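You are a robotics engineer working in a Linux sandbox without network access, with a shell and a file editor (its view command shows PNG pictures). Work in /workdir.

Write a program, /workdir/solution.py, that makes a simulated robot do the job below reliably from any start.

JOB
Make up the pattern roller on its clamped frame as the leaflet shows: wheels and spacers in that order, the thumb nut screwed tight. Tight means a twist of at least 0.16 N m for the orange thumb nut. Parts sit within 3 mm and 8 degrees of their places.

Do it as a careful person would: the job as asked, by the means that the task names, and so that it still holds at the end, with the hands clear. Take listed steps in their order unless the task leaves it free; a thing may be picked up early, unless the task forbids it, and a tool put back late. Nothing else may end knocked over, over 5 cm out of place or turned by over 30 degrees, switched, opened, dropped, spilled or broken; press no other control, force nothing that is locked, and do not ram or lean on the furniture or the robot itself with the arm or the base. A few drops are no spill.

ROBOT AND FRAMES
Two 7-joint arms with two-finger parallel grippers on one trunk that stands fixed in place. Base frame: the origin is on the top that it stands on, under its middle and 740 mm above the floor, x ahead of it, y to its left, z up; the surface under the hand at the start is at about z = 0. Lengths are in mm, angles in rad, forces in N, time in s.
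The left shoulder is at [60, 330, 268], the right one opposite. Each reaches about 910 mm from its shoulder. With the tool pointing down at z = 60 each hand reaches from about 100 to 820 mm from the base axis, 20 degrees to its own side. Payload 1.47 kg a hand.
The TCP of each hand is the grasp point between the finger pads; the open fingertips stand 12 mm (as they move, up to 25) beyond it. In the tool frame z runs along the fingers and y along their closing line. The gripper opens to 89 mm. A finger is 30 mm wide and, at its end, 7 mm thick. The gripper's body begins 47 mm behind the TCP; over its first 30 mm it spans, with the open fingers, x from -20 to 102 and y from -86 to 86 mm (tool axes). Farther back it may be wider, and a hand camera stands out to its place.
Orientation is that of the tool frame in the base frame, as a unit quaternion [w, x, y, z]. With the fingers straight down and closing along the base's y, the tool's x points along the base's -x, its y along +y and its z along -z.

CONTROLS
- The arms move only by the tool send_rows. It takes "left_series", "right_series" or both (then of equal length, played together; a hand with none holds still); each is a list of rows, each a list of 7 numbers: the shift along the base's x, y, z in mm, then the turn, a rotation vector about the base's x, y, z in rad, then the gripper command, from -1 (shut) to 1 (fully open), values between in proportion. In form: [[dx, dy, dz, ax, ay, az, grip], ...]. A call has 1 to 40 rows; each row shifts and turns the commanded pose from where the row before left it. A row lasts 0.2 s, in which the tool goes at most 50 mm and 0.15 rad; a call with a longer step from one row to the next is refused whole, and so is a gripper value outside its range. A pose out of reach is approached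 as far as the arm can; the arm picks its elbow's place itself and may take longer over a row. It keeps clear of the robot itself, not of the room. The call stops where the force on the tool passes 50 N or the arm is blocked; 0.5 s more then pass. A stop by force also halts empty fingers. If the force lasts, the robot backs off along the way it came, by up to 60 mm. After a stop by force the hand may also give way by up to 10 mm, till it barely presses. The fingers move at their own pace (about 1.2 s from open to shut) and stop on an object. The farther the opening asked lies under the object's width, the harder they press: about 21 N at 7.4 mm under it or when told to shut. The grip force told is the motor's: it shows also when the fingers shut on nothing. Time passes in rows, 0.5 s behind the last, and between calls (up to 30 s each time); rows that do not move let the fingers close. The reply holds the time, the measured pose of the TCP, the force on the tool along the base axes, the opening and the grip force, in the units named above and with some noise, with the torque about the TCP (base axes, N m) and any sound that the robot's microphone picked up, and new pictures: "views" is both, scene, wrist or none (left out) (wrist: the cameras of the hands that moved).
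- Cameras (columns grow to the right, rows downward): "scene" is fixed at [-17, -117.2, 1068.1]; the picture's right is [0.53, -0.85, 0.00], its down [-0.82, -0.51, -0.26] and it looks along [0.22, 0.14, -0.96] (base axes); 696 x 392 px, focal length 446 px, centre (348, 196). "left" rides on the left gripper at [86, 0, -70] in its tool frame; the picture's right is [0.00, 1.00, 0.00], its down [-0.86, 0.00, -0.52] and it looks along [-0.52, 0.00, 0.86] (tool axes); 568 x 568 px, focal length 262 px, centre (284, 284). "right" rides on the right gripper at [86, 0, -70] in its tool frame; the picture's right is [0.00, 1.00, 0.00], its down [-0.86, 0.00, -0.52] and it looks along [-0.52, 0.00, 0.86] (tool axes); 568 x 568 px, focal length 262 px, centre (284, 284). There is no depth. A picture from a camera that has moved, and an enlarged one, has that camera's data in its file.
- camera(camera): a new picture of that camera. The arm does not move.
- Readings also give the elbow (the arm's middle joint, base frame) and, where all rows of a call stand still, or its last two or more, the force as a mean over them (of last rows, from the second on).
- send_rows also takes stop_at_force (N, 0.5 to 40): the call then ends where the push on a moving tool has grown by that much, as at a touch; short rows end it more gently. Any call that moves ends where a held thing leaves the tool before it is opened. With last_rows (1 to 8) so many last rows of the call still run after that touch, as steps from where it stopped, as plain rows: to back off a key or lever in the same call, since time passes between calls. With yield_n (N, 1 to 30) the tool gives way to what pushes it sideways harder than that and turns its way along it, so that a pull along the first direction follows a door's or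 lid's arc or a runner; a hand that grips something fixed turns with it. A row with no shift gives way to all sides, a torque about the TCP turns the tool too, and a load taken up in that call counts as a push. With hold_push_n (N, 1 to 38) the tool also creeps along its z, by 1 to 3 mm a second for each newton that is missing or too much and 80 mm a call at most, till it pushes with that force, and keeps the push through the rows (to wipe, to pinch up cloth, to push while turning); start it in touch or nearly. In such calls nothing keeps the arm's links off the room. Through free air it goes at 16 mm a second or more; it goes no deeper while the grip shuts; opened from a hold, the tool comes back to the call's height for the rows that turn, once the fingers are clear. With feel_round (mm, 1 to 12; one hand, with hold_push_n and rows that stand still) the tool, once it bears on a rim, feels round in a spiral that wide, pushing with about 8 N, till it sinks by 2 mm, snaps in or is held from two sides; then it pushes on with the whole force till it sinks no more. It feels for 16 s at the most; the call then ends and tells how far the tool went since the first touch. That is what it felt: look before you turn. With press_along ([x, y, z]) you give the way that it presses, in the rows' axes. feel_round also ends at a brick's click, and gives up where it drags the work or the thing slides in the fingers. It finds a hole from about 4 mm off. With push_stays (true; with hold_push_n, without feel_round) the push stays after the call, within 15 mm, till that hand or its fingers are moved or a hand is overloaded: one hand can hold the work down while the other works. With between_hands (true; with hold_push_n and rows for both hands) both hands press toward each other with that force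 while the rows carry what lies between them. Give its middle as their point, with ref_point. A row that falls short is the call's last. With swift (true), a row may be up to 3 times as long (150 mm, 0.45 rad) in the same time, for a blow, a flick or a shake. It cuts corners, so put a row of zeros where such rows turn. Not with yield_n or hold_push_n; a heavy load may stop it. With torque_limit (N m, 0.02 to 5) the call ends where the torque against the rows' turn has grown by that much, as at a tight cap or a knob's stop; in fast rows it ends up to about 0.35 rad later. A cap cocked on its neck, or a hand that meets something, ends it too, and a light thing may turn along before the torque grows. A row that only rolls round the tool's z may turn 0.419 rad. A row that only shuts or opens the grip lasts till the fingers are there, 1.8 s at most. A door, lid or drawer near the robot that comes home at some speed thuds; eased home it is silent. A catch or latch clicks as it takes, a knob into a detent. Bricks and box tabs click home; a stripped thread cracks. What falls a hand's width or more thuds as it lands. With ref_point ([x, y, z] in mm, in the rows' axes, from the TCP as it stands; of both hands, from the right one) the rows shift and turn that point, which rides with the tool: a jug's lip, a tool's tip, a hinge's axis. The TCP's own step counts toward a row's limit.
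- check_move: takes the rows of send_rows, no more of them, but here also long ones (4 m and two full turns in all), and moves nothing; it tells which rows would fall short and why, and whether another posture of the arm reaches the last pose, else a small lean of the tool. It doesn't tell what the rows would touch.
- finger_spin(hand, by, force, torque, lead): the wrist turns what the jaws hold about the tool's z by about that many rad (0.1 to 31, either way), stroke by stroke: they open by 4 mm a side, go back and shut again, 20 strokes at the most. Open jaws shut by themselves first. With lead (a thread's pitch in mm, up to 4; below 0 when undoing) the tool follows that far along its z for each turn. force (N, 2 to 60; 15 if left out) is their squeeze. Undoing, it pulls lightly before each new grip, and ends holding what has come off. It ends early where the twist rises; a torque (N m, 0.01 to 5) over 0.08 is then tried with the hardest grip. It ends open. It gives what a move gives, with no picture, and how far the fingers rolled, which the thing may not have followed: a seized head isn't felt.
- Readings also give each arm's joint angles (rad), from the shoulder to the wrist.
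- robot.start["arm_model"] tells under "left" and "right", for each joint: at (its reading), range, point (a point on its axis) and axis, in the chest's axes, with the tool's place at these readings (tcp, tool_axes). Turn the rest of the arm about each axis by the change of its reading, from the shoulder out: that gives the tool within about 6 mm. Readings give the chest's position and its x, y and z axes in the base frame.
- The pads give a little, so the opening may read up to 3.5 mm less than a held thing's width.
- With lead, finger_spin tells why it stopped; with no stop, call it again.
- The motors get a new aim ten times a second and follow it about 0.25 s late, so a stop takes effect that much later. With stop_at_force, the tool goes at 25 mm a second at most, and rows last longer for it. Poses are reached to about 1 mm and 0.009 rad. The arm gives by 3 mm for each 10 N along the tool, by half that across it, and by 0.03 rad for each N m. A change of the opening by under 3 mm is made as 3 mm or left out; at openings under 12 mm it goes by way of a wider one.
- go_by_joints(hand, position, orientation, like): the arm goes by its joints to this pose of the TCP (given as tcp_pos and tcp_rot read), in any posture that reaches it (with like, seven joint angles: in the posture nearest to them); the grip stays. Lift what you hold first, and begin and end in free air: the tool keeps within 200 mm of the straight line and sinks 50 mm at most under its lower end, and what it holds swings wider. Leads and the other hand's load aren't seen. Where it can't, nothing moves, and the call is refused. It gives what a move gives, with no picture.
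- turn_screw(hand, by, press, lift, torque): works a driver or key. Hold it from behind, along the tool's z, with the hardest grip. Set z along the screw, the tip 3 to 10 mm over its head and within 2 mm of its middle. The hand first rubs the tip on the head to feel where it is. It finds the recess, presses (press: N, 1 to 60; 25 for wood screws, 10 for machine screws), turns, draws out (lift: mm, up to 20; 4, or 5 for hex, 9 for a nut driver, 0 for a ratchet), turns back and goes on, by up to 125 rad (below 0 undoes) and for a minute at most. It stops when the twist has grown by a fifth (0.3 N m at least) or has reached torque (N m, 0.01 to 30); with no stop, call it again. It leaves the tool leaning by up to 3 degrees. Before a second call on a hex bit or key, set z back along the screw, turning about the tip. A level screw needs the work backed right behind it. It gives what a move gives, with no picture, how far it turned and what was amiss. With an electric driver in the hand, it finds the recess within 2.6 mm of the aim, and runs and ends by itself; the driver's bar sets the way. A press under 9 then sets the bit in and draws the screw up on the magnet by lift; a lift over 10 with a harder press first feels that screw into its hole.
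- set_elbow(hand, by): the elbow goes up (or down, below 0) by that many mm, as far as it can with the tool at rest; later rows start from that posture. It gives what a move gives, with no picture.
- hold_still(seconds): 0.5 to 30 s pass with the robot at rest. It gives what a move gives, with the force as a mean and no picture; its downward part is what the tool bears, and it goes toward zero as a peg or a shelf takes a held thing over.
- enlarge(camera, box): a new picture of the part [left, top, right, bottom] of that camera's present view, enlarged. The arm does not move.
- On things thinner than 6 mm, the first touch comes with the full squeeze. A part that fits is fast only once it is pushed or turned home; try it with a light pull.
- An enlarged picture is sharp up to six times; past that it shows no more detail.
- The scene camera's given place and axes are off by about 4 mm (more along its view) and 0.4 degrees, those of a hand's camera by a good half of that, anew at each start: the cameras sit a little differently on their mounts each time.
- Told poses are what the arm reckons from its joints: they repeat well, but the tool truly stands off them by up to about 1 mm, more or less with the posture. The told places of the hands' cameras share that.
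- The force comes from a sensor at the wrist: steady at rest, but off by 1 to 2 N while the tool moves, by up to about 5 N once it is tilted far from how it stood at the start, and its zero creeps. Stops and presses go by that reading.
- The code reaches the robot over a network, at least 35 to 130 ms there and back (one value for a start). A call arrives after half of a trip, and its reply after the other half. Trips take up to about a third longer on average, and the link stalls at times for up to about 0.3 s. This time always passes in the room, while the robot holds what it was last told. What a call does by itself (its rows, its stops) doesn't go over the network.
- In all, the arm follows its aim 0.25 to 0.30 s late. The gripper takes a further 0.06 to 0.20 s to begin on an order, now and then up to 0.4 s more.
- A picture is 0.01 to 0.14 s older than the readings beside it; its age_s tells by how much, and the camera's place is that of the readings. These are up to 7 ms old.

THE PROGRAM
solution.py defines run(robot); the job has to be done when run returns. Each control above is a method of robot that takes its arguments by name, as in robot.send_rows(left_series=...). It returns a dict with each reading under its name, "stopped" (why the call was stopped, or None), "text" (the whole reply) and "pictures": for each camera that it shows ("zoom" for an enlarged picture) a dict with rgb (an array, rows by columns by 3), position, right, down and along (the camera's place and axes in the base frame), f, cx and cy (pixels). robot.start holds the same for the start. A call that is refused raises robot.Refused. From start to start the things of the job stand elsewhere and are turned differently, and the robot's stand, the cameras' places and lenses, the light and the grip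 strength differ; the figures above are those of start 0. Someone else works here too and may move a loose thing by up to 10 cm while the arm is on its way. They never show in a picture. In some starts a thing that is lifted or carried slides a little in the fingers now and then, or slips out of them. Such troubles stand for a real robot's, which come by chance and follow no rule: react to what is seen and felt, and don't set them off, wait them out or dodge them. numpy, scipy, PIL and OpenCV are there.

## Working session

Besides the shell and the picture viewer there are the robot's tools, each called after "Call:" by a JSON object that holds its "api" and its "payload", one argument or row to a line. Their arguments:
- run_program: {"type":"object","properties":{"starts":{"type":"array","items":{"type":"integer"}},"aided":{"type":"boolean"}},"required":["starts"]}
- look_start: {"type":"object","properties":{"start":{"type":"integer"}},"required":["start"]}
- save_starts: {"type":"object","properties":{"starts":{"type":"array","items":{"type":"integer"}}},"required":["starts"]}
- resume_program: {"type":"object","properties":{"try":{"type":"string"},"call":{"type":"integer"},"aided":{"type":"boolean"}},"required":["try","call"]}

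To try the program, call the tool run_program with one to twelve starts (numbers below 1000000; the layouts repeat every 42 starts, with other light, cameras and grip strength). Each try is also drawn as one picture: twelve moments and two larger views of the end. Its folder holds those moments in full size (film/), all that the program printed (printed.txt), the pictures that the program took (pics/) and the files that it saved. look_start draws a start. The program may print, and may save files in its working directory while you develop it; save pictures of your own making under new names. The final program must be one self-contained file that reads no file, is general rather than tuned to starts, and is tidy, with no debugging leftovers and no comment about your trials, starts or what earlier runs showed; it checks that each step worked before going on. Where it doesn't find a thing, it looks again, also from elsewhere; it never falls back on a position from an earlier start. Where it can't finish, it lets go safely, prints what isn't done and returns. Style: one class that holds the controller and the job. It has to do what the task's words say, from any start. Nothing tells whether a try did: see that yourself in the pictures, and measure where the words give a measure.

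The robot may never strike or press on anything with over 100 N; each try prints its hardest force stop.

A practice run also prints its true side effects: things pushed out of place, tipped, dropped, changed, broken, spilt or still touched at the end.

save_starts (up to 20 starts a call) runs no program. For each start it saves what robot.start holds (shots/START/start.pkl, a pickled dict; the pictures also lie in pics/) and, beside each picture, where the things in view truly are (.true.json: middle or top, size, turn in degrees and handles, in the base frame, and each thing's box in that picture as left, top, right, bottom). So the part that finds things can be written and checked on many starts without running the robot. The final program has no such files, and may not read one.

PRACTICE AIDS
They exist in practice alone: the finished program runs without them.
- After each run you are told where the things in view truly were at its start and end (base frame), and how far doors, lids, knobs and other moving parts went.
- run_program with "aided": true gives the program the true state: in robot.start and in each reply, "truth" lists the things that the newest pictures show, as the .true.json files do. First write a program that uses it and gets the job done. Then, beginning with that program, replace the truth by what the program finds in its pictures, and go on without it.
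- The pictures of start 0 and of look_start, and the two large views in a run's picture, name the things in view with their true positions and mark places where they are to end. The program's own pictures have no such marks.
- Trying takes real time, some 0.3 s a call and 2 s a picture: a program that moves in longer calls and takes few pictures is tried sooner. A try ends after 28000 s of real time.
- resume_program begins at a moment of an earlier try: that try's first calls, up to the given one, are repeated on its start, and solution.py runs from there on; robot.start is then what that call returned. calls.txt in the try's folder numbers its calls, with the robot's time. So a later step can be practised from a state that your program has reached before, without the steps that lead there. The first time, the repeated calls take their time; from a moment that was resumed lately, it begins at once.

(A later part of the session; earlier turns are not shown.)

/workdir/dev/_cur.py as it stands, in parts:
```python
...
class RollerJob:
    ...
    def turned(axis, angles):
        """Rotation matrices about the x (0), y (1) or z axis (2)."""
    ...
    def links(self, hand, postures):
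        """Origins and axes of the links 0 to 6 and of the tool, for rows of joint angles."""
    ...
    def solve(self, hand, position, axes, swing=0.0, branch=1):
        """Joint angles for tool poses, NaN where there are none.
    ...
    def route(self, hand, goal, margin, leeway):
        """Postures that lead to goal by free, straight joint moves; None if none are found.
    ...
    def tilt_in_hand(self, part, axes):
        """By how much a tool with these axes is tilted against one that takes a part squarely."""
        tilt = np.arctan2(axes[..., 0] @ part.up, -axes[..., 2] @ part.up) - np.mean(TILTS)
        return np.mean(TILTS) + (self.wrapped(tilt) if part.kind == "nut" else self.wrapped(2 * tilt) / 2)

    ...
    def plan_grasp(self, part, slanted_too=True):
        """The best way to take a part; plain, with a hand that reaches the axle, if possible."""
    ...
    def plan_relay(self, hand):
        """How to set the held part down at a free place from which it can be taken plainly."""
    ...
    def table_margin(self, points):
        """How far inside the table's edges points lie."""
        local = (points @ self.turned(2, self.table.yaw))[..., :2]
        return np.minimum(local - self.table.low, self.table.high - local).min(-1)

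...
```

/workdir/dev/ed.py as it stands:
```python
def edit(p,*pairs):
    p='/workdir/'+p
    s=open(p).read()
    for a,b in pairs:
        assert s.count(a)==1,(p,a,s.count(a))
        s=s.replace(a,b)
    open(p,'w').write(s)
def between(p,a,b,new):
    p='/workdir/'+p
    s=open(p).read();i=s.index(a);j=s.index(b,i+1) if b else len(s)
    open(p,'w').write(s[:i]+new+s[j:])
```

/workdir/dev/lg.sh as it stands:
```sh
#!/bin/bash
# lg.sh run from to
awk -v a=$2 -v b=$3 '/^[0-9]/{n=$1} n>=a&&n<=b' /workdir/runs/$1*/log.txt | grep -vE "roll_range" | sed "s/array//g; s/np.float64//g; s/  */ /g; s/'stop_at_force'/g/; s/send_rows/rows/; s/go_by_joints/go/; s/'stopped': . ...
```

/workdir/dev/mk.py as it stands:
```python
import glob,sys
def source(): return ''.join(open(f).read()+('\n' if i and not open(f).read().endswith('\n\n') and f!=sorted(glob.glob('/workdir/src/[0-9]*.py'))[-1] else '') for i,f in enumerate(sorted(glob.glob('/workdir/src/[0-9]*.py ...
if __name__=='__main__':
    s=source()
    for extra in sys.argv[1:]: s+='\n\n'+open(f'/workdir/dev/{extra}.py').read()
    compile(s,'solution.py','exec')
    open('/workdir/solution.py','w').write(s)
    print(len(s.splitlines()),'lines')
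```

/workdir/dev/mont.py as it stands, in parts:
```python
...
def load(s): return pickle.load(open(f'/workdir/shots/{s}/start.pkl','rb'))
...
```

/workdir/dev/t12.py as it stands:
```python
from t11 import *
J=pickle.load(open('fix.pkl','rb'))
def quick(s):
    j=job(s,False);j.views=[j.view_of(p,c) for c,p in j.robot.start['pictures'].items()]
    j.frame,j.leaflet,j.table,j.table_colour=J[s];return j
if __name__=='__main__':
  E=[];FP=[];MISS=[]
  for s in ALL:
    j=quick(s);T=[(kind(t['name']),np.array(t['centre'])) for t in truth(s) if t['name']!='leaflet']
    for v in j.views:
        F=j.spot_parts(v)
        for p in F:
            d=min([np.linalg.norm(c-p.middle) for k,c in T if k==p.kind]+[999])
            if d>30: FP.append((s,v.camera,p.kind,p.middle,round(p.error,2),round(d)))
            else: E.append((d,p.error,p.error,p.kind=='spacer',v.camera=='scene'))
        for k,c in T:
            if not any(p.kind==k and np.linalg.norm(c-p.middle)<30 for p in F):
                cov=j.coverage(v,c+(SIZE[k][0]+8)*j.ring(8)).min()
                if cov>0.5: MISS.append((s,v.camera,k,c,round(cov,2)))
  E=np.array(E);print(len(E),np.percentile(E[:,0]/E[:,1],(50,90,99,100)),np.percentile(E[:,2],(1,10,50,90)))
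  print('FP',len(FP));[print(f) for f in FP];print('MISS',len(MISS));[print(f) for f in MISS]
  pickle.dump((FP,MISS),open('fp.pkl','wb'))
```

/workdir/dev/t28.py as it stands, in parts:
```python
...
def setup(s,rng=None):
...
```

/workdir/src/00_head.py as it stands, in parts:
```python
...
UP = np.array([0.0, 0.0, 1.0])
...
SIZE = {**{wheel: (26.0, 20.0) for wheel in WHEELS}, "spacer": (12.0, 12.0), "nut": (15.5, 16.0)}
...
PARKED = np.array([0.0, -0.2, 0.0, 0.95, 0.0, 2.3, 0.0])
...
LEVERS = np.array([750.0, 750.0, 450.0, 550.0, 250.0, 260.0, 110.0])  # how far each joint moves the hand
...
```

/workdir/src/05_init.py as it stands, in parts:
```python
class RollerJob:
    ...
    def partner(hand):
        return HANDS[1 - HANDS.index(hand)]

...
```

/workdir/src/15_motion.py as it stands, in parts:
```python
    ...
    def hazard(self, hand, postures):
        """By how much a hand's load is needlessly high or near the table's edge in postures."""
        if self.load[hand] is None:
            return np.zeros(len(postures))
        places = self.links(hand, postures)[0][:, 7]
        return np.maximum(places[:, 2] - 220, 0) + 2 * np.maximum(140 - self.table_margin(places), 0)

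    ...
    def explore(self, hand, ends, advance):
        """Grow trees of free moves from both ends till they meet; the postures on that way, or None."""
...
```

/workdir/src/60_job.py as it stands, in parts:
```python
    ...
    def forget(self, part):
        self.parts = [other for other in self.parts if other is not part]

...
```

```bash
cd /workdir/dev; cat > t30.py <<'E'
# carry statistics over all layouts
from t28 import *
seed=int(sys.argv[1]);R=[]
STAGES=((22, 90), (15, 200), (22, np.inf), (14, np.inf), (8, np.inf), (4, np.inf), (1, np.inf))
for s in range(int(sys.argv[2]),42,2):
    t0=time.time();j=setup(s,np.random.default_rng(s+seed) if seed else None);o=f'{s}'
    def go(h,q,tag):
        global o
        j.q[j.partner(h)]=j.rest[j.partner(h)]
        if j.load[h] is not None:
            for n,m in enumerate(STAGES):
                way=j.route(h,q,*m)
                if way is not None: break
            W=np.array([j.q[h]]+way);P=np.vstack([np.linspace(a,b,2+int(np.linalg.norm((a-b)*LEVERS)/20)) for a,b in zip(W,W[1:])])
            org,ax=j.links(h,P);up=ax[:,7]@j.turned(1,-j.load[h].tilt)@-UP
            lean=np.arccos(np.clip(up[:,2],-1,1));z=org[:,7,2]
            R.append((n,len(way),len(P),lean.mean(),lean.max(),z.mean(),z.max(),j.table_margin(org[:,7]).min(),j.stations[h].postures[0] is q if h in j.stations else 0))
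            if n or lean.max()>0.4: o+=f' [{tag} {n} {lean.max():.2f} {z.max():.0f}]'
            j.trail[h]+=way
        j.q[h]=q
    for k in 'green spacer red spacer blue spacer yellow nut'.split():
        P=sorted([p for p in j.parts if p.kind==k],key=lambda p:np.linalg.norm(p.middle[:2]-j.frame[:2]))
        if P:
            p=j.plan_grasp(P[0])
            if p is None: o+=f' NOPLAN {k} {P[0].middle}'
            else:
                h=p.hand;j.w[h]=p.opening;go(h,p.postures[0],k+' to');j.forget(P[0])
                j.load[h]=Record(kind=k,middle=(P[0].middle-p.path[-1])@p.axes,tilt=j.tilt_in_hand(P[0],p.axes));j.w[h]=2*SIZE[k][0]
                try: go(h,j.stations[h].postures[0] if p.direct else j.plan_relay(h).postures[0],k+('' if p.direct else ' relay'))
                except RuntimeError: o+=f' NORELAY {k}'
                j.load[h]=None
        j.stack+=[k]*(k!='nut')
    print(o,round(time.time()-t0),flush=True)
R=np.array(R,float);print('stage hops len lean leanmax z zmax edge');print(np.percentile(R,(10,50,75,90,97,100),axis=0));print(R.mean(0))
E
(timeout 570 python3 t30.py 0 0 > a.txt &  timeout 570 python3 t30.py 0 1 > b.txt; wait); cat a.txt b.txt
```

```text
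0 [spacer 0 0.96 291] 12
2 [spacer 0 0.64 227] 3
4 [green relay 0 0.44 127] 7
6 [green relay 0 0.77 113] [blue 2 0.89 227] 31
8 [spacer 0 0.72 227] 10
10 4
12 [blue 0 0.58 231] 13
14 6
16 7
18 [blue 2 2.26 729] [spacer 0 0.78 227] [yellow 0 0.43 230] 27
20 [spacer 0 0.87 272] 2
22 5
24 6
26 [red 0 0.83 285] [yellow 0 0.91 272] [nut 2 1.18 353] 21
28 [green relay 0 0.64 230] [spacer 0 0.93 298] 11
30 7
32 4
34 [blue 0 0.95 293] [nut relay 0 1.42 234] 11
36 [nut 0 0.40 227] 14
38 7
40 [spacer 0 1.24 308] 5
stage hops len lean leanmax z zmax edge
[[  0.     1.    22.     0.     0.   107.05 120.36 197.36   0.  ]
 [  0.     2.    39.     0.06   0.12 179.82 227.   315.3    0.  ]
 [  0.     2.    53.     0.12   0.22 188.64 227.89 335.19   0.  ]
 [  0.     3.    73.7    0.27   0.54 200.11 233.88 351.66   0.  ]
 [  0.     4.   114.66   0.6    0.95 212.49 293.56 366.07   0.  ]
 [  2.     5.   190.     1.24   2.26 456.06 729.46 425.89   0.  ]]
[  0.04   1.91  45.1    0.11   0.2  171.61 217.27 283.94   0.  ]
1 [spacer 0 0.92 266] 2
3 [nut 0 0.99 291] 2
5 [red 0 1.11 307] 10
7 [green relay 0 0.84 206] 8
9 [spacer 0 0.52 227] [spacer relay 0 0.46 180] [nut relay 0 0.41 167] 10
11 3
13 [green 0 1.43 299] 3
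15 [green 0 1.02 310] [nut relay 0 0.94 221] 7
17 [green 0 1.06 303] [yellow 0 1.14 309] [nut relay 0 0.46 246] 11
19 [green 0 1.18 305] [spacer relay 0 1.46 227] [red relay 0 1.14 206] [spacer 0 1.01 308] 14
21 [spacer 0 0.48 283] 7
23 1
25 [blue 0 0.97 308] 5
27 3
29 [red relay 0 1.00 158] [blue 0 0.45 272] [nut 0 1.04 301] 10
31 [spacer 0 1.01 305] 2
33 [yellow 0 1.08 303] 14
35 [red relay 0 1.15 301] 8
37 [green relay 0 0.56 246] [red 0 0.90 252] 11
39 [spacer relay 0 0.55 242] [yellow relay 0 0.88 191] [nut relay 0 0.91 281] 14
41 1
stage hops len lean leanmax z zmax edge
[[  0.     1.    23.4    0.     0.   157.89 226.94 199.71   0.  ]
 [  0.     2.    41.     0.05   0.1  179.86 227.   306.35   0.  ]
 [  0.     2.    52.     0.13   0.24 193.35 227.81 328.74   0.  ]
 [  0.     3.    79.2    0.51   0.93 206.53 263.56 356.8    0.  ]
 [  0.     4.   108.68   0.64   1.14 223.4  305.39 429.47   0.  ]
 [  0.     5.   143.     0.88   1.46 233.16 310.49 512.22   0.  ]]
[  0.     1.98  46.21   0.13   0.24 178.72 228.99 289.53   0.  ]
```

```bash
cd /workdir/dev; cat > e5.py <<'E'
from ed import *
between('src/15_motion.py','    def hazard(self','    def explore(self','''    def hazard(self, hand, postures):
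        """By how much a hand's load is high, tilted or near the table's edge in postures."""
        if self.load[hand] is None:
            return np.zeros(len(postures))
        origins, axes = self.links(hand, postures)
        lean = np.arccos(np.clip(-axes[:, 7, 2] @ self.turned(1, -self.load[hand].tilt)[:, 2], -1, 1))
        return (np.maximum(origins[:, 7, 2] - 220, 0) + 250 * lean
                + 2 * np.maximum(140 - self.table_margin(origins[:, 7]), 0))

    def waypoints(self, hand, ends):
        """Postures through which a route between two postures may well lead."""
        shares = np.clip(self.random.uniform(-0.2, 1.2, (100, 1)), 0, 1)
        between = ends[0] + shares * (ends[1] - ends[0])
        origins, axes = self.links(hand, between)
        outward = np.einsum("nji,nj->ni", axes[:, 7] * (-1, -1, 1), (origins[:, 7] - origins[:, 0]) * (1, 1, 0))
        swings = between[:, 6] - np.pi + np.arctan2(outward[:, 1], outward[:, 0])
        shifts = self.random.uniform((-1, -1, 0), 1, (100, 3)) * self.random.uniform(0, (140, 140, 260), (100, 3))
        raised = self.solve(hand, origins[:, 7] + shifts, axes[:, 7], swings)
        upright = between + self.random.uniform(0, 1, (100, 1)) * (PARKED - between) * (0, 1, 1, 1, 1, 1, 0)
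        nodes = np.vstack([raised, self.random.normal(upright[:40], 0.15), *self.trail[hand][-16:]])
        limits = self.arm[hand].limits
        return np.clip(nodes[np.isfinite(nodes[:, 0])], limits[:, 0] + 0.1, limits[:, 1] - 0.1)

''')
E
python3 e5.py; (timeout 570 python3 t30.py 0 0 > a.txt &  timeout 570 python3 t30.py 0 1 > b.txt; wait); cat a.txt b.txt
```

```text
0 [spacer 1 0.77 227] 18
2 3
4 9
6 [blue 2 1.06 315] 33
8 11
10 5
12 16
14 6
16 7
18 [blue 2 1.03 306] 25
20 [spacer 1 0.77 227] 13
22 5
24 7
26 [yellow 1 0.75 255] [nut 2 1.18 353] 33
28 [spacer 1 0.77 227] 20
30 7
32 4
34 [blue 1 0.74 227] 14
36 11
38 6
40 [spacer 1 0.72 242] 13
stage hops len lean leanmax z zmax edge
[[  0.     1.    20.     0.     0.   108.09 129.84 196.9    0.  ]
 [  0.     2.    37.5    0.     0.   176.37 227.   318.65   0.  ]
 [  0.     2.    53.     0.01   0.02 184.04 227.   335.19   0.  ]
 [  0.     3.    71.7    0.16   0.32 189.1  231.28 352.71   0.  ]
 [  1.     4.   116.77   0.48   0.77 206.18 249.8  393.92   0.  ]
 [  2.     5.   188.     0.74   1.18 255.47 353.22 423.96   0.  ]]
[  0.07   1.95  44.07   0.05   0.08 167.92 214.54 286.02   0.  ]
1 [spacer 1 0.80 229] 12
3 [nut 1 0.80 230] 11
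5 [red 1 0.81 302] 22
7 [green relay 1 0.61 372] 23
9 11
11 4
13 [green 1 0.82 227] 14
15 [green 1 0.70 227] [nut relay 2 1.57 386] 36
17 [green 1 0.76 227] [yellow 1 0.79 227] 29
19 [green 1 0.75 227] [spacer 1 0.80 227] 32
21 7
23 1
25 [blue 1 0.79 227] 14
27 3
29 [nut 1 0.78 227] 18
31 [spacer 1 0.63 266] 9
33 [yellow 1 0.78 227] 21
35 10
37 [red 1 0.73 231] 20
39 16
41 1
stage hops len lean leanmax z zmax edge
[[  0.     1.    21.4    0.     0.   133.55 194.95 196.07   0.  ]
 [  0.     2.    39.     0.     0.   175.64 227.   306.88   0.  ]
 [  0.     2.    52.     0.     0.   183.26 227.   325.3    0.  ]
 [  0.     3.    89.2    0.23   0.36 191.76 231.07 356.66   0.  ]
 [  1.     4.   113.32   0.5    0.8  207.52 250.11 429.5    0.  ]
 [  2.     5.   145.     0.76   1.57 228.92 386.05 512.22   0.  ]]
[  0.1    2.01  45.64   0.07   0.11 170.32 221.75 290.98   0.  ]
```

```bash
cd /workdir; python3 dev/mk.py trace
```

```text
1641 lines
```

Call:
{"api": "run_program", "payload": {
  "starts": [102,106,113,114,115,116,118,119,120,122,123,124],
  "aided": true
}}

```text
start 102: the program ran to its end; ended at 692 s after 339 calls; force stops 0; side effects: none; picture: runs/027_start102/film.png
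truly, at the start (base frame, mm): green leaf wheel middle [189.0, -105.0, 10.0], turned 149.0 degrees; black spacer middle [-106.0, -106.0, 6.0], turned 14.0 degrees; red star wheel middle [394.0, -413.0, 10.0], turned 90.0 degrees; black spacer middle [284.0, -301.0, 6.0], turned 8.0 degrees; blue stripe wheel middle [12.0, -168.0, 10.0], turned -154.0 degrees; black spacer middle [551.0, -396.0, 6.0], turned 169.0 degrees; yellow dot wheel middle [184.0, 154.0, 10.0], turned 79.0 degrees; orange thumb nut middle [602.0, -272.0, 8.0], turned 177.0 degrees; leaflet middle [486.0, 19.0, 133.0], turned -40.0 degrees
truly, at the end (base frame, mm): green leaf wheel middle [272.0, -181.0, 41.0], turned -106.0 degrees; black spacer middle [272.0, -180.0, 121.0], turned -34.0 degrees; red star wheel middle [272.0, -180.0, 73.0], turned -154.0 degrees; black spacer middle [272.0, -180.0, 57.0], turned 58.0 degrees; blue stripe wheel middle [273.0, -180.0, 105.0], turned 93.0 degrees; black spacer middle [272.0, -180.0, 89.0], turned -153.0 degrees; yellow dot wheel middle [272.0, -180.0, 137.0], turned 41.0 degrees; orange thumb nut middle [272.0, -180.0, 157.0], turned -149.0 degrees
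Trouble: the blue part slipped out of the fingers.
Trouble: the blue part slipped out of the fingers.
The nut took a twist of 0.28 N m.
Done: the axle holds green, spacer, red, spacer, blue, spacer, yellow and the tight nut.

start 106: the program ran to its end; ended at 650 s after 342 calls; force stops 0; side effects: none; picture: runs/027_start106/film.png
truly, at the start (base frame, mm): green leaf wheel middle [494.0, -27.0, 10.0], turned -56.0 degrees; black spacer middle [472.0, 208.0, 6.0], turned 73.0 degrees; red star wheel middle [79.0, 92.0, 10.0], turned 16.0 degrees; black spacer middle [806.0, 23.0, 6.0], turned 166.0 degrees; blue stripe wheel middle [704.0, 35.0, 10.0], turned -31.0 degrees; black spacer middle [316.0, 63.0, 6.0], turned -76.0 degrees; yellow dot wheel middle [304.0, 142.0, 10.0], turned 90.0 degrees; orange thumb nut middle [235.0, -16.0, 8.0], turned -133.0 degrees; leaflet middle [589.0, -245.0, 133.0], turned -168.0 degrees
truly, at the end (base frame, mm): green leaf wheel middle [530.0, 85.0, 41.0], turned 4.0 degrees; red star wheel middle [530.0, 85.0, 73.0], turned 96.0 degrees; black spacer middle [530.0, 85.0, 121.0], turned -86.0 degrees; blue stripe wheel middle [530.0, 85.0, 105.0], turned -38.0 degrees; yellow dot wheel middle [530.0, 85.0, 137.0], turned 116.0 degrees; orange thumb nut middle [530.0, 85.0, 157.0], turned -148.0 degrees
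Trouble: the spacer part slipped out of the fingers.
Trouble: the spacer part slipped out of the fingers.
The nut took a twist of 0.27 N m.
Done: the axle holds green, spacer, red, spacer, blue, spacer, yellow and the tight nut.

start 113: the program ran to its end; ended at 609 s after 302 calls; force stops 0; side effects: none; picture: runs/027_start113/film.png
truly, at the start (base frame, mm): green leaf wheel middle [355.0, -126.0, 10.0], turned -43.0 degrees; black spacer middle [318.0, 50.0, 6.0], turned -12.0 degrees; red star wheel middle [185.0, -222.0, 10.0], turned -106.0 degrees; black spacer middle [483.0, 169.0, 6.0], turned -13.0 degrees; blue stripe wheel middle [183.0, -122.0, 10.0], turned -33.0 degrees; black spacer middle [315.0, -527.0, 6.0], turned 96.0 degrees; yellow dot wheel middle [418.0, -246.0, 10.0], turned -136.0 degrees; orange thumb nut middle [242.0, -424.0, 8.0], turned 63.0 degrees; leaflet middle [617.0, -173.0, 133.0], turned -98.0 degrees
truly, at the end (base frame, mm): green leaf wheel middle [265.0, -120.0, 41.0], turned -53.0 degrees; black spacer middle [265.0, -120.0, 57.0], turned -31.0 degrees; red star wheel middle [265.0, -120.0, 73.0], turned 49.0 degrees; blue stripe wheel middle [265.0, -120.0, 105.0], turned 126.0 degrees; yellow dot wheel middle [265.0, -120.0, 137.0], turned -122.0 degrees; orange thumb nut middle [265.0, -120.0, 157.0], turned -117.0 degrees
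Trouble: the red part slipped out of the fingers.
The nut took a twist of 0.28 N m.
Done: the axle holds green, spacer, red, spacer, blue, spacer, yellow and the tight nut.

start 114: the program ran to its end; ended at 558 s after 280 calls; force stops 0; side effects: none; picture: runs/027_start114/film.png
truly, at the start (base frame, mm): green leaf wheel middle [634.0, 185.0, 10.0], turned -70.0 degrees; black spacer middle [486.0, 21.0, 6.0], turned 35.0 degrees; red star wheel middle [341.0, -54.0, 10.0], turned -175.0 degrees; black spacer middle [712.0, 135.0, 6.0], turned -117.0 degrees; blue stripe wheel middle [777.0, 233.0, 10.0], turned -54.0 degrees; black spacer middle [276.0, 179.0, 6.0], turned -55.0 degrees; yellow dot wheel middle [490.0, -44.0, 10.0], turned 85.0 degrees; orange thumb nut middle [382.0, 155.0, 8.0], turned 97.0 degrees; leaflet middle [618.0, -226.0, 133.0], turned -170.0 degrees
truly, at the end (base frame, mm): green leaf wheel middle [530.0, 85.0, 41.0], turned -3.0 degrees; red star wheel middle [530.0, 85.0, 73.0], turned -147.0 degrees; blue stripe wheel middle [530.0, 85.0, 105.0], turned -74.0 degrees; black spacer middle [530.0, 85.0, 121.0], turned -78.0 degrees; yellow dot wheel middle [530.0, 85.0, 137.0], turned 92.0 degrees; orange thumb nut middle [530.0, 85.0, 157.0], turned 60.0 degrees
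The nut took a twist of 0.28 N m.
Done: the axle holds green, spacer, red, spacer, blue, spacer, yellow and the tight nut.

start 115: the program ran to its end; ended at 629 s after 312 calls; force stops 0; side effects: none; picture: runs/027_start115/film.png
truly, at the start (base frame, mm): green leaf wheel middle [195.0, 119.0, 10.0], turned 145.0 degrees; black spacer middle [298.0, 31.0, 6.0], turned -174.0 degrees; red star wheel middle [264.0, -130.0, 10.0], turned -84.0 degrees; black spacer middle [91.0, 191.0, 6.0], turned -81.0 degrees; blue stripe wheel middle [346.0, 183.0, 10.0], turned 54.0 degrees; black spacer middle [293.0, -310.0, 6.0], turned 81.0 degrees; yellow dot wheel middle [108.0, 57.0, 10.0], turned 26.0 degrees; orange thumb nut middle [238.0, -248.0, 8.0], turned 31.0 degrees; leaflet middle [494.0, -83.0, 133.0], turned -93.0 degrees
truly, at the end (base frame, mm): green leaf wheel middle [165.0, -20.0, 41.0], turned 146.0 degrees; red star wheel middle [165.0, -20.0, 73.0], turned -9.0 degrees; blue stripe wheel middle [165.0, -20.0, 105.0], turned 9.0 degrees; yellow dot wheel middle [165.0, -20.0, 137.0], turned 78.0 degrees; orange thumb nut middle [165.0, -20.0, 157.0], turned 65.0 degrees
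Trouble: the spacer part slipped out of the fingers.
The nut took a twist of 0.26 N m.
Done: the axle holds green, spacer, red, spacer, blue, spacer, yellow and the tight nut.

start 116: the program ran to its end; ended at 583 s after 296 calls; force stops 0; side effects: none; picture: runs/027_start116/film.png
truly, at the start (base frame, mm): green leaf wheel middle [265.0, 196.0, 10.0], turned -67.0 degrees; black spacer middle [184.0, 21.0, 6.0], turned -2.0 degrees; red star wheel middle [270.0, -489.0, 10.0], turned 119.0 degrees; black spacer middle [207.0, 73.0, 6.0], turned -56.0 degrees; blue stripe wheel middle [284.0, -56.0, 10.0], turned 77.0 degrees; black spacer middle [287.0, -146.0, 6.0], turned -20.0 degrees; yellow dot wheel middle [385.0, -132.0, 10.0], turned -65.0 degrees; orange thumb nut middle [233.0, -300.0, 8.0], turned -30.0 degrees; leaflet middle [565.0, -112.0, 133.0], turned -99.0 degrees
truly, at the end (base frame, mm): green leaf wheel middle [215.0, -70.0, 41.0], turned 4.0 degrees; black spacer middle [215.0, -70.0, 57.0], turned 24.0 degrees; red star wheel middle [215.0, -70.0, 73.0], turned -142.0 degrees; blue stripe wheel middle [215.0, -70.0, 105.0], turned 17.0 degrees; black spacer middle [215.0, -70.0, 89.0], turned -71.0 degrees; yellow dot wheel middle [215.0, -70.0, 137.0], turned -37.0 degrees; orange thumb nut middle [215.0, -70.0, 157.0], turned -65.0 degrees
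The nut took a twist of 0.21 N m.
Done: the axle holds green, spacer, red, spacer, blue, spacer, yellow and the tight nut.

start 118: the program ran to its end; ended at 606 s after 301 calls; force stops 0; side effects: none; picture: runs/027_start118/film.png
truly, at the start (base frame, mm): green leaf wheel middle [203.0, 59.0, 10.0], turned -87.0 degrees; black spacer middle [274.0, -83.0, 6.0], turned -76.0 degrees; red star wheel middle [70.0, -96.0, 10.0], turned 113.0 degrees; black spacer middle [405.0, 171.0, 6.0], turned -160.0 degrees; blue stripe wheel middle [186.0, 232.0, 10.0], turned -127.0 degrees; black spacer middle [272.0, -175.0, 6.0], turned -64.0 degrees; yellow dot wheel middle [165.0, 142.0, 10.0], turned -80.0 degrees; orange thumb nut middle [74.0, -220.0, 8.0], turned -66.0 degrees; leaflet middle [481.0, -103.0, 133.0], turned -95.0 degrees
truly, at the end (base frame, mm): green leaf wheel middle [165.0, -70.0, 41.0], turned -17.0 degrees; red star wheel middle [165.0, -70.0, 73.0], turned 152.0 degrees; black spacer middle [165.0, -70.0, 121.0], turned -145.0 degrees; blue stripe wheel middle [165.0, -70.0, 105.0], turned 68.0 degrees; yellow dot wheel middle [165.0, -70.0, 137.0], turned -20.0 degrees; orange thumb nut middle [165.0, -70.0, 157.0], turned -28.0 degrees
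The nut took a twist of 0.29 N m.
Done: the axle holds green, spacer, red, spacer, blue, spacer, yellow and the tight nut.

start 119: the program ran to its end; ended at 605 s after 293 calls; force stops 0; side effects: none; picture: runs/027_start119/film.png
truly, at the start (base frame, mm): green leaf wheel middle [92.0, -118.0, 10.0], turned 42.0 degrees; black spacer middle [345.0, 108.0, 6.0], turned 144.0 degrees; red star wheel middle [190.0, -318.0, 10.0], turned -94.0 degrees; black spacer middle [301.0, 210.0, 6.0], turned 42.0 degrees; blue stripe wheel middle [111.0, 47.0, 10.0], turned 37.0 degrees; black spacer middle [329.0, -100.0, 6.0], turned 117.0 degrees; yellow dot wheel middle [211.0, 191.0, 10.0], turned -138.0 degrees; orange thumb nut middle [346.0, -38.0, 8.0], turned -119.0 degrees; leaflet middle [557.0, -51.0, 133.0], turned -73.0 degrees
truly, at the end (base frame, mm): green leaf wheel middle [215.0, 30.0, 41.0], turned 63.0 degrees; red star wheel middle [215.0, 30.0, 73.0], turned -72.0 degrees; blue stripe wheel middle [215.0, 30.0, 105.0], turned -1.0 degrees; yellow dot wheel middle [215.0, 30.0, 137.0], turned -160.0 degrees; orange thumb nut middle [215.0, 30.0, 157.0], turned -95.0 degrees
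The nut took a twist of 0.28 N m.
Done: the axle holds green, spacer, red, spacer, blue, spacer, yellow and the tight nut.

start 120: the program ran to its end; ended at 685 s after 342 calls; force stops 0; side effects: none; picture: runs/027_start120/film.png
truly, at the start (base frame, mm): green leaf wheel middle [205.0, 61.0, 10.0], turned -8.0 degrees; black spacer middle [98.0, 54.0, 6.0], turned -136.0 degrees; red star wheel middle [187.0, -216.0, 10.0], turned -44.0 degrees; black spacer middle [294.0, -25.0, 6.0], turned -169.0 degrees; blue stripe wheel middle [411.0, -156.0, 10.0], turned 92.0 degrees; black spacer middle [333.0, -249.0, 6.0], turned -137.0 degrees; yellow dot wheel middle [237.0, 260.0, 10.0], turned -158.0 degrees; orange thumb nut middle [212.0, -334.0, 8.0], turned -128.0 degrees; leaflet middle [605.0, -191.0, 133.0], turned -79.0 degrees
truly, at the end (base frame, mm): green leaf wheel middle [265.0, -120.0, 41.0], turned 111.0 degrees; black spacer middle [265.0, -120.0, 121.0], turned -72.0 degrees; red star wheel middle [265.0, -120.0, 73.0], turned 116.0 degrees; black spacer middle [265.0, -120.0, 57.0], turned -177.0 degrees; blue stripe wheel middle [265.0, -120.0, 105.0], turned 77.0 degrees; black spacer middle [265.0, -120.0, 89.0], turned -163.0 degrees; yellow dot wheel middle [265.0, -120.0, 137.0], turned 148.0 degrees; orange thumb nut middle [265.0, -120.0, 157.0], turned -173.0 degrees
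The nut took a twist of 0.24 N m.
Done: the axle holds green, spacer, red, spacer, blue, spacer, yellow and the tight nut.

start 122: the program ran to its end; ended at 600 s after 298 calls; force stops 0; side effects: none; picture: runs/027_start122/film.png
truly, at the start (base frame, mm): green leaf wheel middle [520.0, 286.0, 10.0], turned 175.0 degrees; black spacer middle [698.0, 72.0, 6.0], turned 0.0 degrees; red star wheel middle [360.0, -56.0, 10.0], turned 45.0 degrees; black spacer middle [532.0, 171.0, 6.0], turned 158.0 degrees; blue stripe wheel middle [792.0, 105.0, 10.0], turned -133.0 degrees; black spacer middle [153.0, 92.0, 6.0], turned -23.0 degrees; yellow dot wheel middle [458.0, 17.0, 10.0], turned -56.0 degrees; orange thumb nut middle [225.0, 55.0, 8.0], turned -177.0 degrees; leaflet middle [645.0, -191.0, 133.0], turned 178.0 degrees
truly, at the end (base frame, mm): green leaf wheel middle [530.0, 85.0, 41.0], turned 156.0 degrees; red star wheel middle [530.0, 85.0, 73.0], turned 44.0 degrees; blue stripe wheel middle [530.0, 85.0, 105.0], turned -148.0 degrees; yellow dot wheel middle [530.0, 85.0, 137.0], turned -5.0 degrees; orange thumb nut middle [530.0, 85.0, 157.0], turned -49.0 degrees
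The nut took a twist of 0.34 N m.
Done: the axle holds green, spacer, red, spacer, blue, spacer, yellow and the tight nut.

start 123: the program ran to its end; ended at 715 s after 343 calls; force stops 0; side effects: none; picture: runs/027_start123/film.png
truly, at the start (base frame, mm): green leaf wheel middle [217.0, 157.0, 10.0], turned -177.0 degrees; black spacer middle [55.0, 89.0, 6.0], turned -132.0 degrees; red star wheel middle [259.0, -239.0, 10.0], turned 24.0 degrees; black spacer middle [385.0, 257.0, 6.0], turned 156.0 degrees; blue stripe wheel middle [331.0, 349.0, 10.0], turned -137.0 degrees; black spacer middle [281.0, -161.0, 6.0], turned 86.0 degrees; yellow dot wheel middle [104.0, -17.0, 10.0], turned 83.0 degrees; orange thumb nut middle [190.0, -321.0, 8.0], turned 162.0 degrees; leaflet middle [501.0, 8.0, 133.0], turned -86.0 degrees
truly, at the end (base frame, mm): green leaf wheel middle [215.0, 30.0, 41.0], turned -88.0 degrees; red star wheel middle [215.0, 30.0, 73.0], turned 24.0 degrees; blue stripe wheel middle [215.0, 30.0, 105.0], turned 157.0 degrees; yellow dot wheel middle [215.0, 30.0, 137.0], turned -141.0 degrees; orange thumb nut middle [215.0, 30.0, 157.0], turned 116.0 degrees
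The nut took a twist of 0.24 N m.
Done: the axle holds green, spacer, red, spacer, blue, spacer, yellow and the tight nut.

start 124: the program ran to its end; ended at 627 s after 314 calls; force stops 0; side effects: none; picture: runs/027_start124/film.png
truly, at the start (base frame, mm): green leaf wheel middle [322.0, 187.0, 10.0], turned 138.0 degrees; black spacer middle [361.0, 322.0, 6.0], turned -169.0 degrees; red star wheel middle [197.0, -191.0, 10.0], turned -91.0 degrees; black spacer middle [89.0, 511.0, 6.0], turned 128.0 degrees; blue stripe wheel middle [257.0, 332.0, 10.0], turned -86.0 degrees; black spacer middle [269.0, 76.0, 6.0], turned 55.0 degrees; yellow dot wheel middle [347.0, 383.0, 10.0], turned 177.0 degrees; orange thumb nut middle [406.0, -146.0, 8.0], turned 78.0 degrees; leaflet middle [574.0, 182.0, 133.0], turned -98.0 degrees
truly, at the end (base frame, mm): green leaf wheel middle [215.0, 230.0, 41.0], turned -130.0 degrees; red star wheel middle [215.0, 230.0, 73.0], turned -46.0 degrees; blue stripe wheel middle [215.0, 230.0, 105.0], turned -85.0 degrees; yellow dot wheel middle [215.0, 230.0, 137.0], turned 125.0 degrees; orange thumb nut middle [215.0, 230.0, 157.0], turned 130.0 degrees
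The nut took a twist of 0.24 N m.
Done: the axle holds green, spacer, red, spacer, blue, spacer, yellow and the tight nut.
```

```bash
cd /workdir; python3 dev/sm.py 027 | cut -c1-210
```

```text
===== 027_start102
55 ## find_part ['green'] (([ 272.35, -181.27, 42.45]), ([0., 0., 1.]), 0.51, 'guess', ([ 272.19, -180.44, 41. ]), [([272.0, -181.0, 41.0], 0)]) 0.3s
121 ## find_part ['red'] (([ 272.3 , -179.34, 74.86]), ([0., 0., 1.]), 0.52, 'guess', ([ 272.09, -180.1 , 73. ]), [([272.0, -180.0, 73.0], 0)]) 0.3s
164 164 257.5 go_by_joints l {} 0.27 -> [335.7 -72.1 239.2] F [8.5, 6.1, 3.6] Tz -0.01 w 21.9 0.9 {'stopped': 'stopped (left hand): the held thing left the tool; the commanded pose is now the measured one', 'he
164 ## slip_on RAISED RuntimeError('the blue part slipped out of the fingers')
167 ## find_part ['blue'] (([ 272.85, -180.99, 97. ]), ([0., 0., 1.]), 0.14, 'guess', ([ 272.19, -180.44, 105. ]), []) 0.3s
169 ## find_part ['blue'] (([ 272.87, -180.01, 97. ]), ([0., 0., 1.]), 0.18, 'guess', ([ 272.19, -180.44, 105. ]), []) 0.3s
172 ## find_part ['blue'] (([ 271.85, -181.41, 97.13]), ([0., 0., 1.]), 0.18, 'guess', ([ 272.19, -180.44, 105. ]), []) 0.3s
172 ## height_on_axle ['left', 'blue'] None 1.0s
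201 201 321.8 send_rows l {g: 15.0} [ 0.4 -0.34 65.01 0. ] -> [179.3 -39.1 53.9] F [-0.1, 0.4, 0.2] Tz 0.01 w 39.9 1.1 { row 7 (left hand): the held thing left the tool; the commanded pose is now the measured o
201 ## pick RAISED RuntimeError('the blue part slipped out of the fingers')
227 ## find_part ['blue'] (([ 272.47, -181.06, 105.24]), ([0., 0., 1.]), 0.53, 'guess', ([ 272.19, -180.44, 105. ]), [([272.0, -180.0, 105.0], 180)]) 0.3s
289 ## find_part ['yellow'] (([ 272.41, -179.31, 136.55]), ([0., 0., 1.]), 0.52, 'guess', ([ 272.09, -180.1 , 137. ]), [([272.0, -180.0, 137.0], 0)]) 0.3s
calls 339 failed routes 0
===== 027_start106
55 ## find_part ['green'] (([529.12, 84.65, 44.29]), ([0., 0., 1.]), 0.49, 'guess', ([530. , 84.39, 41. ]), [([530.0, 85.0, 41.0], 0)]) 0.3s
78 ## find_part ['spacer'] (([529.35, 84.58, 58.68]), ([0., 0., 1.]), 0.53, 'guess', ([530. , 84.39, 57. ]), [([530.0, 85.0, 57.0], 0), ([806.0, 23.0, 6.0], 0), ([316.0, 63.0, 6.0], 0)]) 0.3s
203 203 300.8 go_by_joints l {} 0.78 -> [665.3 157.3 77.6] F [0.8, 1.9, 0.3] Tz 0.03 w 0.0 17.9 {'stopped': 'stopped (left hand): the held thing left the tool; the commanded pose is now the measured one', 'stop
209 ## find_part ['spacer'] (([682.38, 173.28, 6. ]), ([0., 0., 1.]), 0.41, 'guess', ([681.92, 172.95, 6. ]), [([681.0, 170.0, 12.0], 90), ([530.0, 85.0, 89.0], 0)]) 0.4s
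209 ## pick [] False 4.3s
213 ## find_part ['spacer'] (([683.19, 173.31, 6. ]), ([0., 0., 1.]), 0.4, 'guess', ([682.83, 172.53, 6. ]), [([681.0, 170.0, 12.0], 90), ([530.0, 85.0, 89.0], 0)]) 0.3s
236 236 360.7 go_by_joints l {} 0.66 -> [584.8 188.9 155.5] F [0.4, -1.6, 1.2] Tz 0.01 w 0.0 17.6 {'stopped': 'stopped (left hand): the held thing left the tool; the commanded pose is now the measured one', 'he
236 ## slip_on RAISED RuntimeError('the spacer part slipped out of the fingers')
241 ## find_part ['spacer'] (([530.71, 85.68, 127.38]), ([0., 0., 1.]), 0.22, 'guess', ([529.65, 85.48, 121. ]), [([588.0, 202.0, 6.0], 0), ([530.0, 85.0, 89.0], 0)]) 0.3s
243 ## find_part ['spacer'] (([529.35, 84.87, 123.07]), ([0., 0., 1.]), 0.23, 'guess', ([529.65, 85.48, 121. ]), [([588.0, 202.0, 6.0], 0), ([530.0, 85.0, 89.0], 0)]) 0.3s
246 ## find_part ['spacer'] (([529.35, 84.74, 128.41]), ([0., 0., 1.]), 0.21, 'guess', ([529.65, 85.48, 121. ]), [([588.0, 202.0, 6.0], 0), ([530.0, 85.0, 89.0], 0)]) 0.3s
246 ## height_on_axle ['left', 'spacer'] None 1.2s
calls 342 failed routes 0
===== 027_start113
93 93 143.7 go_by_joints l {} 0.35 -> [204.7 11.9 68.3] F [0.5, -0.9, -1.7] Tz 0.06 w 18.0 1.5 {'stopped': 'stopped (left hand): the held thing left the tool; the commanded pose is now the measured one', 'stopp
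calls 302 failed routes 1
===== 027_start114
calls 280 failed routes 0
===== 027_start115
88 ## find_part ['green'] (([165.65, -19.63, 39.64]), ([0., 0., 1.]), 0.49, 'guess', ([165.44, -20.4 , 41. ]), [([165.0, -20.0, 41.0], 0)]) 0.3s
162 162 249.5 go_by_joints l {} 0.04 -> [224.3 -95.7 174.7] F [-1.0, -1.1, 1.4] Tz 0.12 w 0.0 15.9 {'stopped': 'stopped (left hand): the held thing left the tool; the commanded pose is now the measured one', 'h
162 ## slip_on RAISED RuntimeError('the spacer part slipped out of the fingers')
167 ## find_part ['spacer'] (([164.87, -22.07, 92.5 ]), ([0., 0., 1.]), 0.26, 'guess', ([164.79, -20.84, 89. ]), [([165.0, -20.0, 57.0], 0), ([279.0, -165.0, 6.0], 0), ([293.0, -310.0, 6.0], 0)]) 0.3s
169 ## find_part ['spacer'] (([164.54, -21.63, 92.09]), ([0., 0., 1.]), 0.25, 'guess', ([164.79, -20.84, 89. ]), [([165.0, -20.0, 57.0], 0), ([279.0, -165.0, 6.0], 0), ([293.0, -310.0, 6.0], 0)]) 0.3s
172 ## find_part ['spacer'] (([163.38, -21.22, 92.12]), ([0., 0., 1.]), 0.25, 'guess', ([164.79, -20.84, 89. ]), [([165.0, -20.0, 57.0], 0), ([279.0, -165.0, 6.0], 0), ([293.0, -310.0, 6.0], 0)]) 0.3s
172 ## height_on_axle ['left', 'spacer'] None 1.1s
calls 312 failed routes 1
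===== 027_start116
50 ## find_part ['green'] (([214.1 , -69.44, 39.86]), ([0., 0., 1.]), 0.53, 'guess', ([215.04, -69.62, 41. ]), [([215.0, -70.0, 41.0], 0)]) 0.3s
212 ## find_part ['yellow'] (([209.87, -66.57, 207.7 ]), ([-0.08, 0.09, 0.99]), 0.35, 'guess', ([212.62, -69.48, 211.7 ]), [([212.0, -69.0, 202.0], 1)]) 0.3s
calls 296 failed routes 0
===== 027_start118
59 ## find_part ['green'] (([165.65, -70.58, 41.88]), ([0., 0., 1.]), 0.54, 'guess', ([165.56, -70.25, 41. ]), [([165.0, -70.0, 41.0], 0)]) 0.3s
161 ## find_part ['blue'] (([165.92, -70.97, 105.23]), ([0., 0., 1.]), 0.51, 'guess', ([165.56, -70.25, 105. ]), [([165.0, -70.0, 105.0], 0)]) 0.3s
231 ## find_part ['yellow'] (([164.86, -68.93, 136.82]), ([0., 0., 1.]), 0.5, 'guess', ([165.38, -69.53, 137. ]), [([165.0, -70.0, 137.0], 0)]) 0.3s
calls 301 failed routes 1
===== 027_start119
80 ## find_part ['spacer'] (([269.52, 0.99, 6. ]), ([0., 0., 1.]), 0.13, 'guess', ([273.73, -6.75, 6. ]), [([345.0, 108.0, 6.0], 0), ([301.0, 210.0, 6.0], 0), ([329.0, -100.0, 6.0], 0)]) 0.3s
80 ## pick [] False 7.0s
calls 293 failed routes 0
===== 027_start120
42 ## pick [] False 0.5s
45 ## pick [] False 0.1s
274 ## find_part ['yellow'] (([ 264.12, -119.03, 136.84]), ([0., 0., 1.]), 0.52, 'guess', ([ 264.49, -119.79, 137. ]), [([265.0, -120.0, 137.0], 0)]) 0.3s
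317 317 497.1 send_rows l {'hold_push_n': 7, 'feel_round': 5, 'press_along': [0, 0, -1]} [0. 0. 0. 0.] -> [ 264.7 -120.3 185.4] F [6.4, -14.8, 1.8] Tz 0.02 w 30.4 27.7 {'the left tool went since the first touch
318 318 499.4 send_rows l {'torque_limit': 0.12, 'ref_point': [0.0142335357559773, 0.11609363216474833, -29.01447513580584]} [ 0. 0. -0.2 -1. ] -> [ 264.5 -120. 185.1] F [7.3, -15.9, 0.4] Tz 0.06 w 30.4 27.5
calls 342 failed routes 0
===== 027_start122
calls 298 failed routes 0
===== 027_start123
101 ## pick [] False 0.1s
199 ## find_part ['blue'] (([215.38, 29.28, 104.5 ]), ([0., 0., 1.]), 0.51, 'guess', ([215.39, 29.69, 105. ]), [([215.0, 30.0, 105.0], 0)]) 0.3s
calls 343 failed routes 0
===== 027_start124
53 ## find_part ['green'] (([214.54, 230.78, 43.59]), ([0., 0., 1.]), 0.48, 'guess', ([213.71, 230.19, 41. ]), [([215.0, 230.0, 41.0], 0)]) 0.3s
calls 314 failed routes 1
```

```bash
cd /workdir; dev/lg.sh 027_start102 150 166 330 | sed 's/  */ /g'; dev/lg.sh 027_start102 195 203 330 | sed 's/  */ /g'
```

```text
150 231.9 go l {} 0.25 -> [444.2 167.7 407.1] F [0.1, 0.2, -0.2] Tz 0.0 w 78.0 0.0 
151 233.4 go l {} 0.33 -> [380.1 38.3 279.5] F [-0.1, 0.5, 0.0] Tz -0.02 w 78.0 0.0 
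152 234.7 go l {} 0.03 -> [318.2 -7.8 215.8] F [0.2, 0.2, 0.0] Tz 0.01 w 78.0 0.1 
153 236.0 go l {} 0.06 -> [244.7 -30.1 154.3] F [0.3, 0.6, 0.2] Tz -0.02 w 78.0 0.1 
154 237.8 go l {} 0.04 -> [ 19.2 -158.3 85.2] F [0.3, 0.1, 0.0] Tz 0.0 w 78.0 0.1 
155 239.0 go l {} 0.04 -> [ 8.8 -164.8 90.2] F [0.1, 0.1, -0.1] Tz 0.0 w 78.0 0.0 
156 camera {'camera': 'left'} {'taken': ''}
## note_parts [] ('left', 'nut(601,-270)~11 spacer(-105,-105)~7 blue(12,-169)~7 yellow(180,157)~15', 848) 0.0s
157 enlarge {'camera': 'left', 'box': [208, 206, 341, 340]} {'4.24 times; it has an f, cx and cy of its own': ''}
## find_part ['blue'] (([ 11.61, -168.3 , 10. ]), ([0., 0., 1.]), 0.7, 'guess', ([ 11.62, -168.58, 10. ]), [([12.0, -168.0, 10.0], 0)]) 0.3s
158 241.8 rows l {g: 5.0} [ 2.81 -3.5 -39.29 -0. ] -> [ 11.6 -168.2 50.1] F [-0.1, 0.3, 0.1] Tz 0.01 w 78.0 0.0 
159 243.3 rows l {g: 5.0} [ 0.01 -0.1 -15.44 -0. ] -> [ 12.1 -168.2 34.5] F [0.0, 0.2, 0.1] Tz 0.0 w 78.0 0.0 
160 244.4 rows l {g: 5.0} [-0.49 -0.1 -9.59 0. ] -> [ 10.8 -168.2 25.6] F [-0.1, -0.5, 0.3] Tz 0.0 w 78.0 0.0 
161 246.5 rows l {} [0. 0. 0. 0.] -> [ 11.3 -168.7 25.8] F [-0.1, 0.2, 0.1] Tz 0.0 w 51.6 27.6 
162 249.8 rows l {g: 15.0} [ 0.31 0.4 64.11 0. ] -> [ 11.1 -168.6 89.4] F [-0.1, 0.2, -0.3] Tz 0.0 w 51.6 27.1 
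## pick [] True 3.0s
## route ['left'] 3 3.6s
163 255.9 go l {} 0.06 -> [ 49.5 -100.2 154.5] F [0.1, 0.1, -0.2] Tz 0.0 w 51.6 27.3 
164 257.5 go l {} 0.27 -> [335.7 -72.1 239.2] F [8.5, 6.1, 3.6] Tz -0.01 w 21.9 0.9 {'stopped': 'stopped (left hand): the held thing left the tool; the commanded pose is now the measured one', 'heard': 'thud', 'stopped (left hand)': 'the held thing left the tool; the commanded pose is now the measured one'}
## slip_on RAISED RuntimeError('the blue part slipped out of the fingers')
165 259.6 rows l {} [0. 0. 0. 0.] -> [319.5 -80.9 235.7] F [0.1, 0.2, 0.1] Tz 0.0 w 44.7 0.1 
## route ['left'] 1 0.0s
166 262.2 go l {} 0.01 -> [ 272.3 -178.5 227.4] F [-0.1, 0.2, 0.1] Tz 0.01 w 44.7 0.0 
## route ['left'] 1 0.0s
195 camera {'camera': 'left'} {'taken': ''}
## note_parts [] ('left', 'spacer(-105,-105)~7 nut(601,-270)~11 yellow(185,155)~12 blue(180,-40)~8', 865) 0.0s
196 enlarge {'camera': 'left', 'box': [214, 207, 347, 340]} {'4.27 times; it has an f, cx and cy of its own': ''}
## find_part ['blue'] (([179.95, -39.63, 10. ]), ([0., 0., 1.]), 0.64, 'guess', ([179.87, -39.7 , 10. ]), [([180.0, -40.0, 10.0], 180)]) 0.3s
## find_fallen ['blue'] (([179.4 , -39.04, 10. ]), ([0., 0., 1.]), 0.69, 'guess', ([179.85, -39.68, 10. ]), [([180.0, -40.0, 10.0], 180)]) 3.1s
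197 315.6 rows l {g: 5.0} [ -0.8 1.16 -39.79 0. ] -> [179.2 -38.5 50. ] F [0.2, 0.3, -0.1] Tz 0.0 w 77.7 0.0 
198 317.1 rows l {g: 5.0} [ 0.2 -0.54 -15.34 0. ] -> [180.1 -39.5 34.4] F [0.1, 0.3, 0.4] Tz 0.0 w 77.7 0.1 
199 318.1 rows l {g: 5.0} [-0.7 0.46 -9.49 0. ] -> [179.1 -38.8 24.8] F [-0.1, 0.4, 0.0] Tz 0.01 w 77.7 0.0 
200 320.1 rows l {} [0. 0. 0. 0.] -> [179. -38.7 24.9] F [-0.1, 0.5, 0.4] Tz 0.01 w 51.6 26.8 
201 321.8 rows l {g: 15.0} [ 0.4 -0.34 65.01 0. ] -> [179.3 -39.1 53.9] F [-0.1, 0.4, 0.2] Tz 0.01 w 39.9 1.1 { row 7 (left hand): the held thing left the tool; the commanded pose is now the measured one', 'stopped in row 7 (left hand)': 'the held thing left the tool; the commanded pose is now the measured one'}
## pick RAISED RuntimeError('the blue part slipped out of the fingers')
202 323.5 rows l {} [0. 0. 0. 0.] -> [179.3 -39.1 53.8] F [-0.1, 0.2, -0.2] Tz 0.0 w 45.3 0.0 
203 camera {'camera': 'scene'} {'taken': ''}
## note_parts [] ('scene', 'spacer(-105,-105)~7 nut(601,-270)~11 yellow(185,155)~12', 979) 0.0s
```

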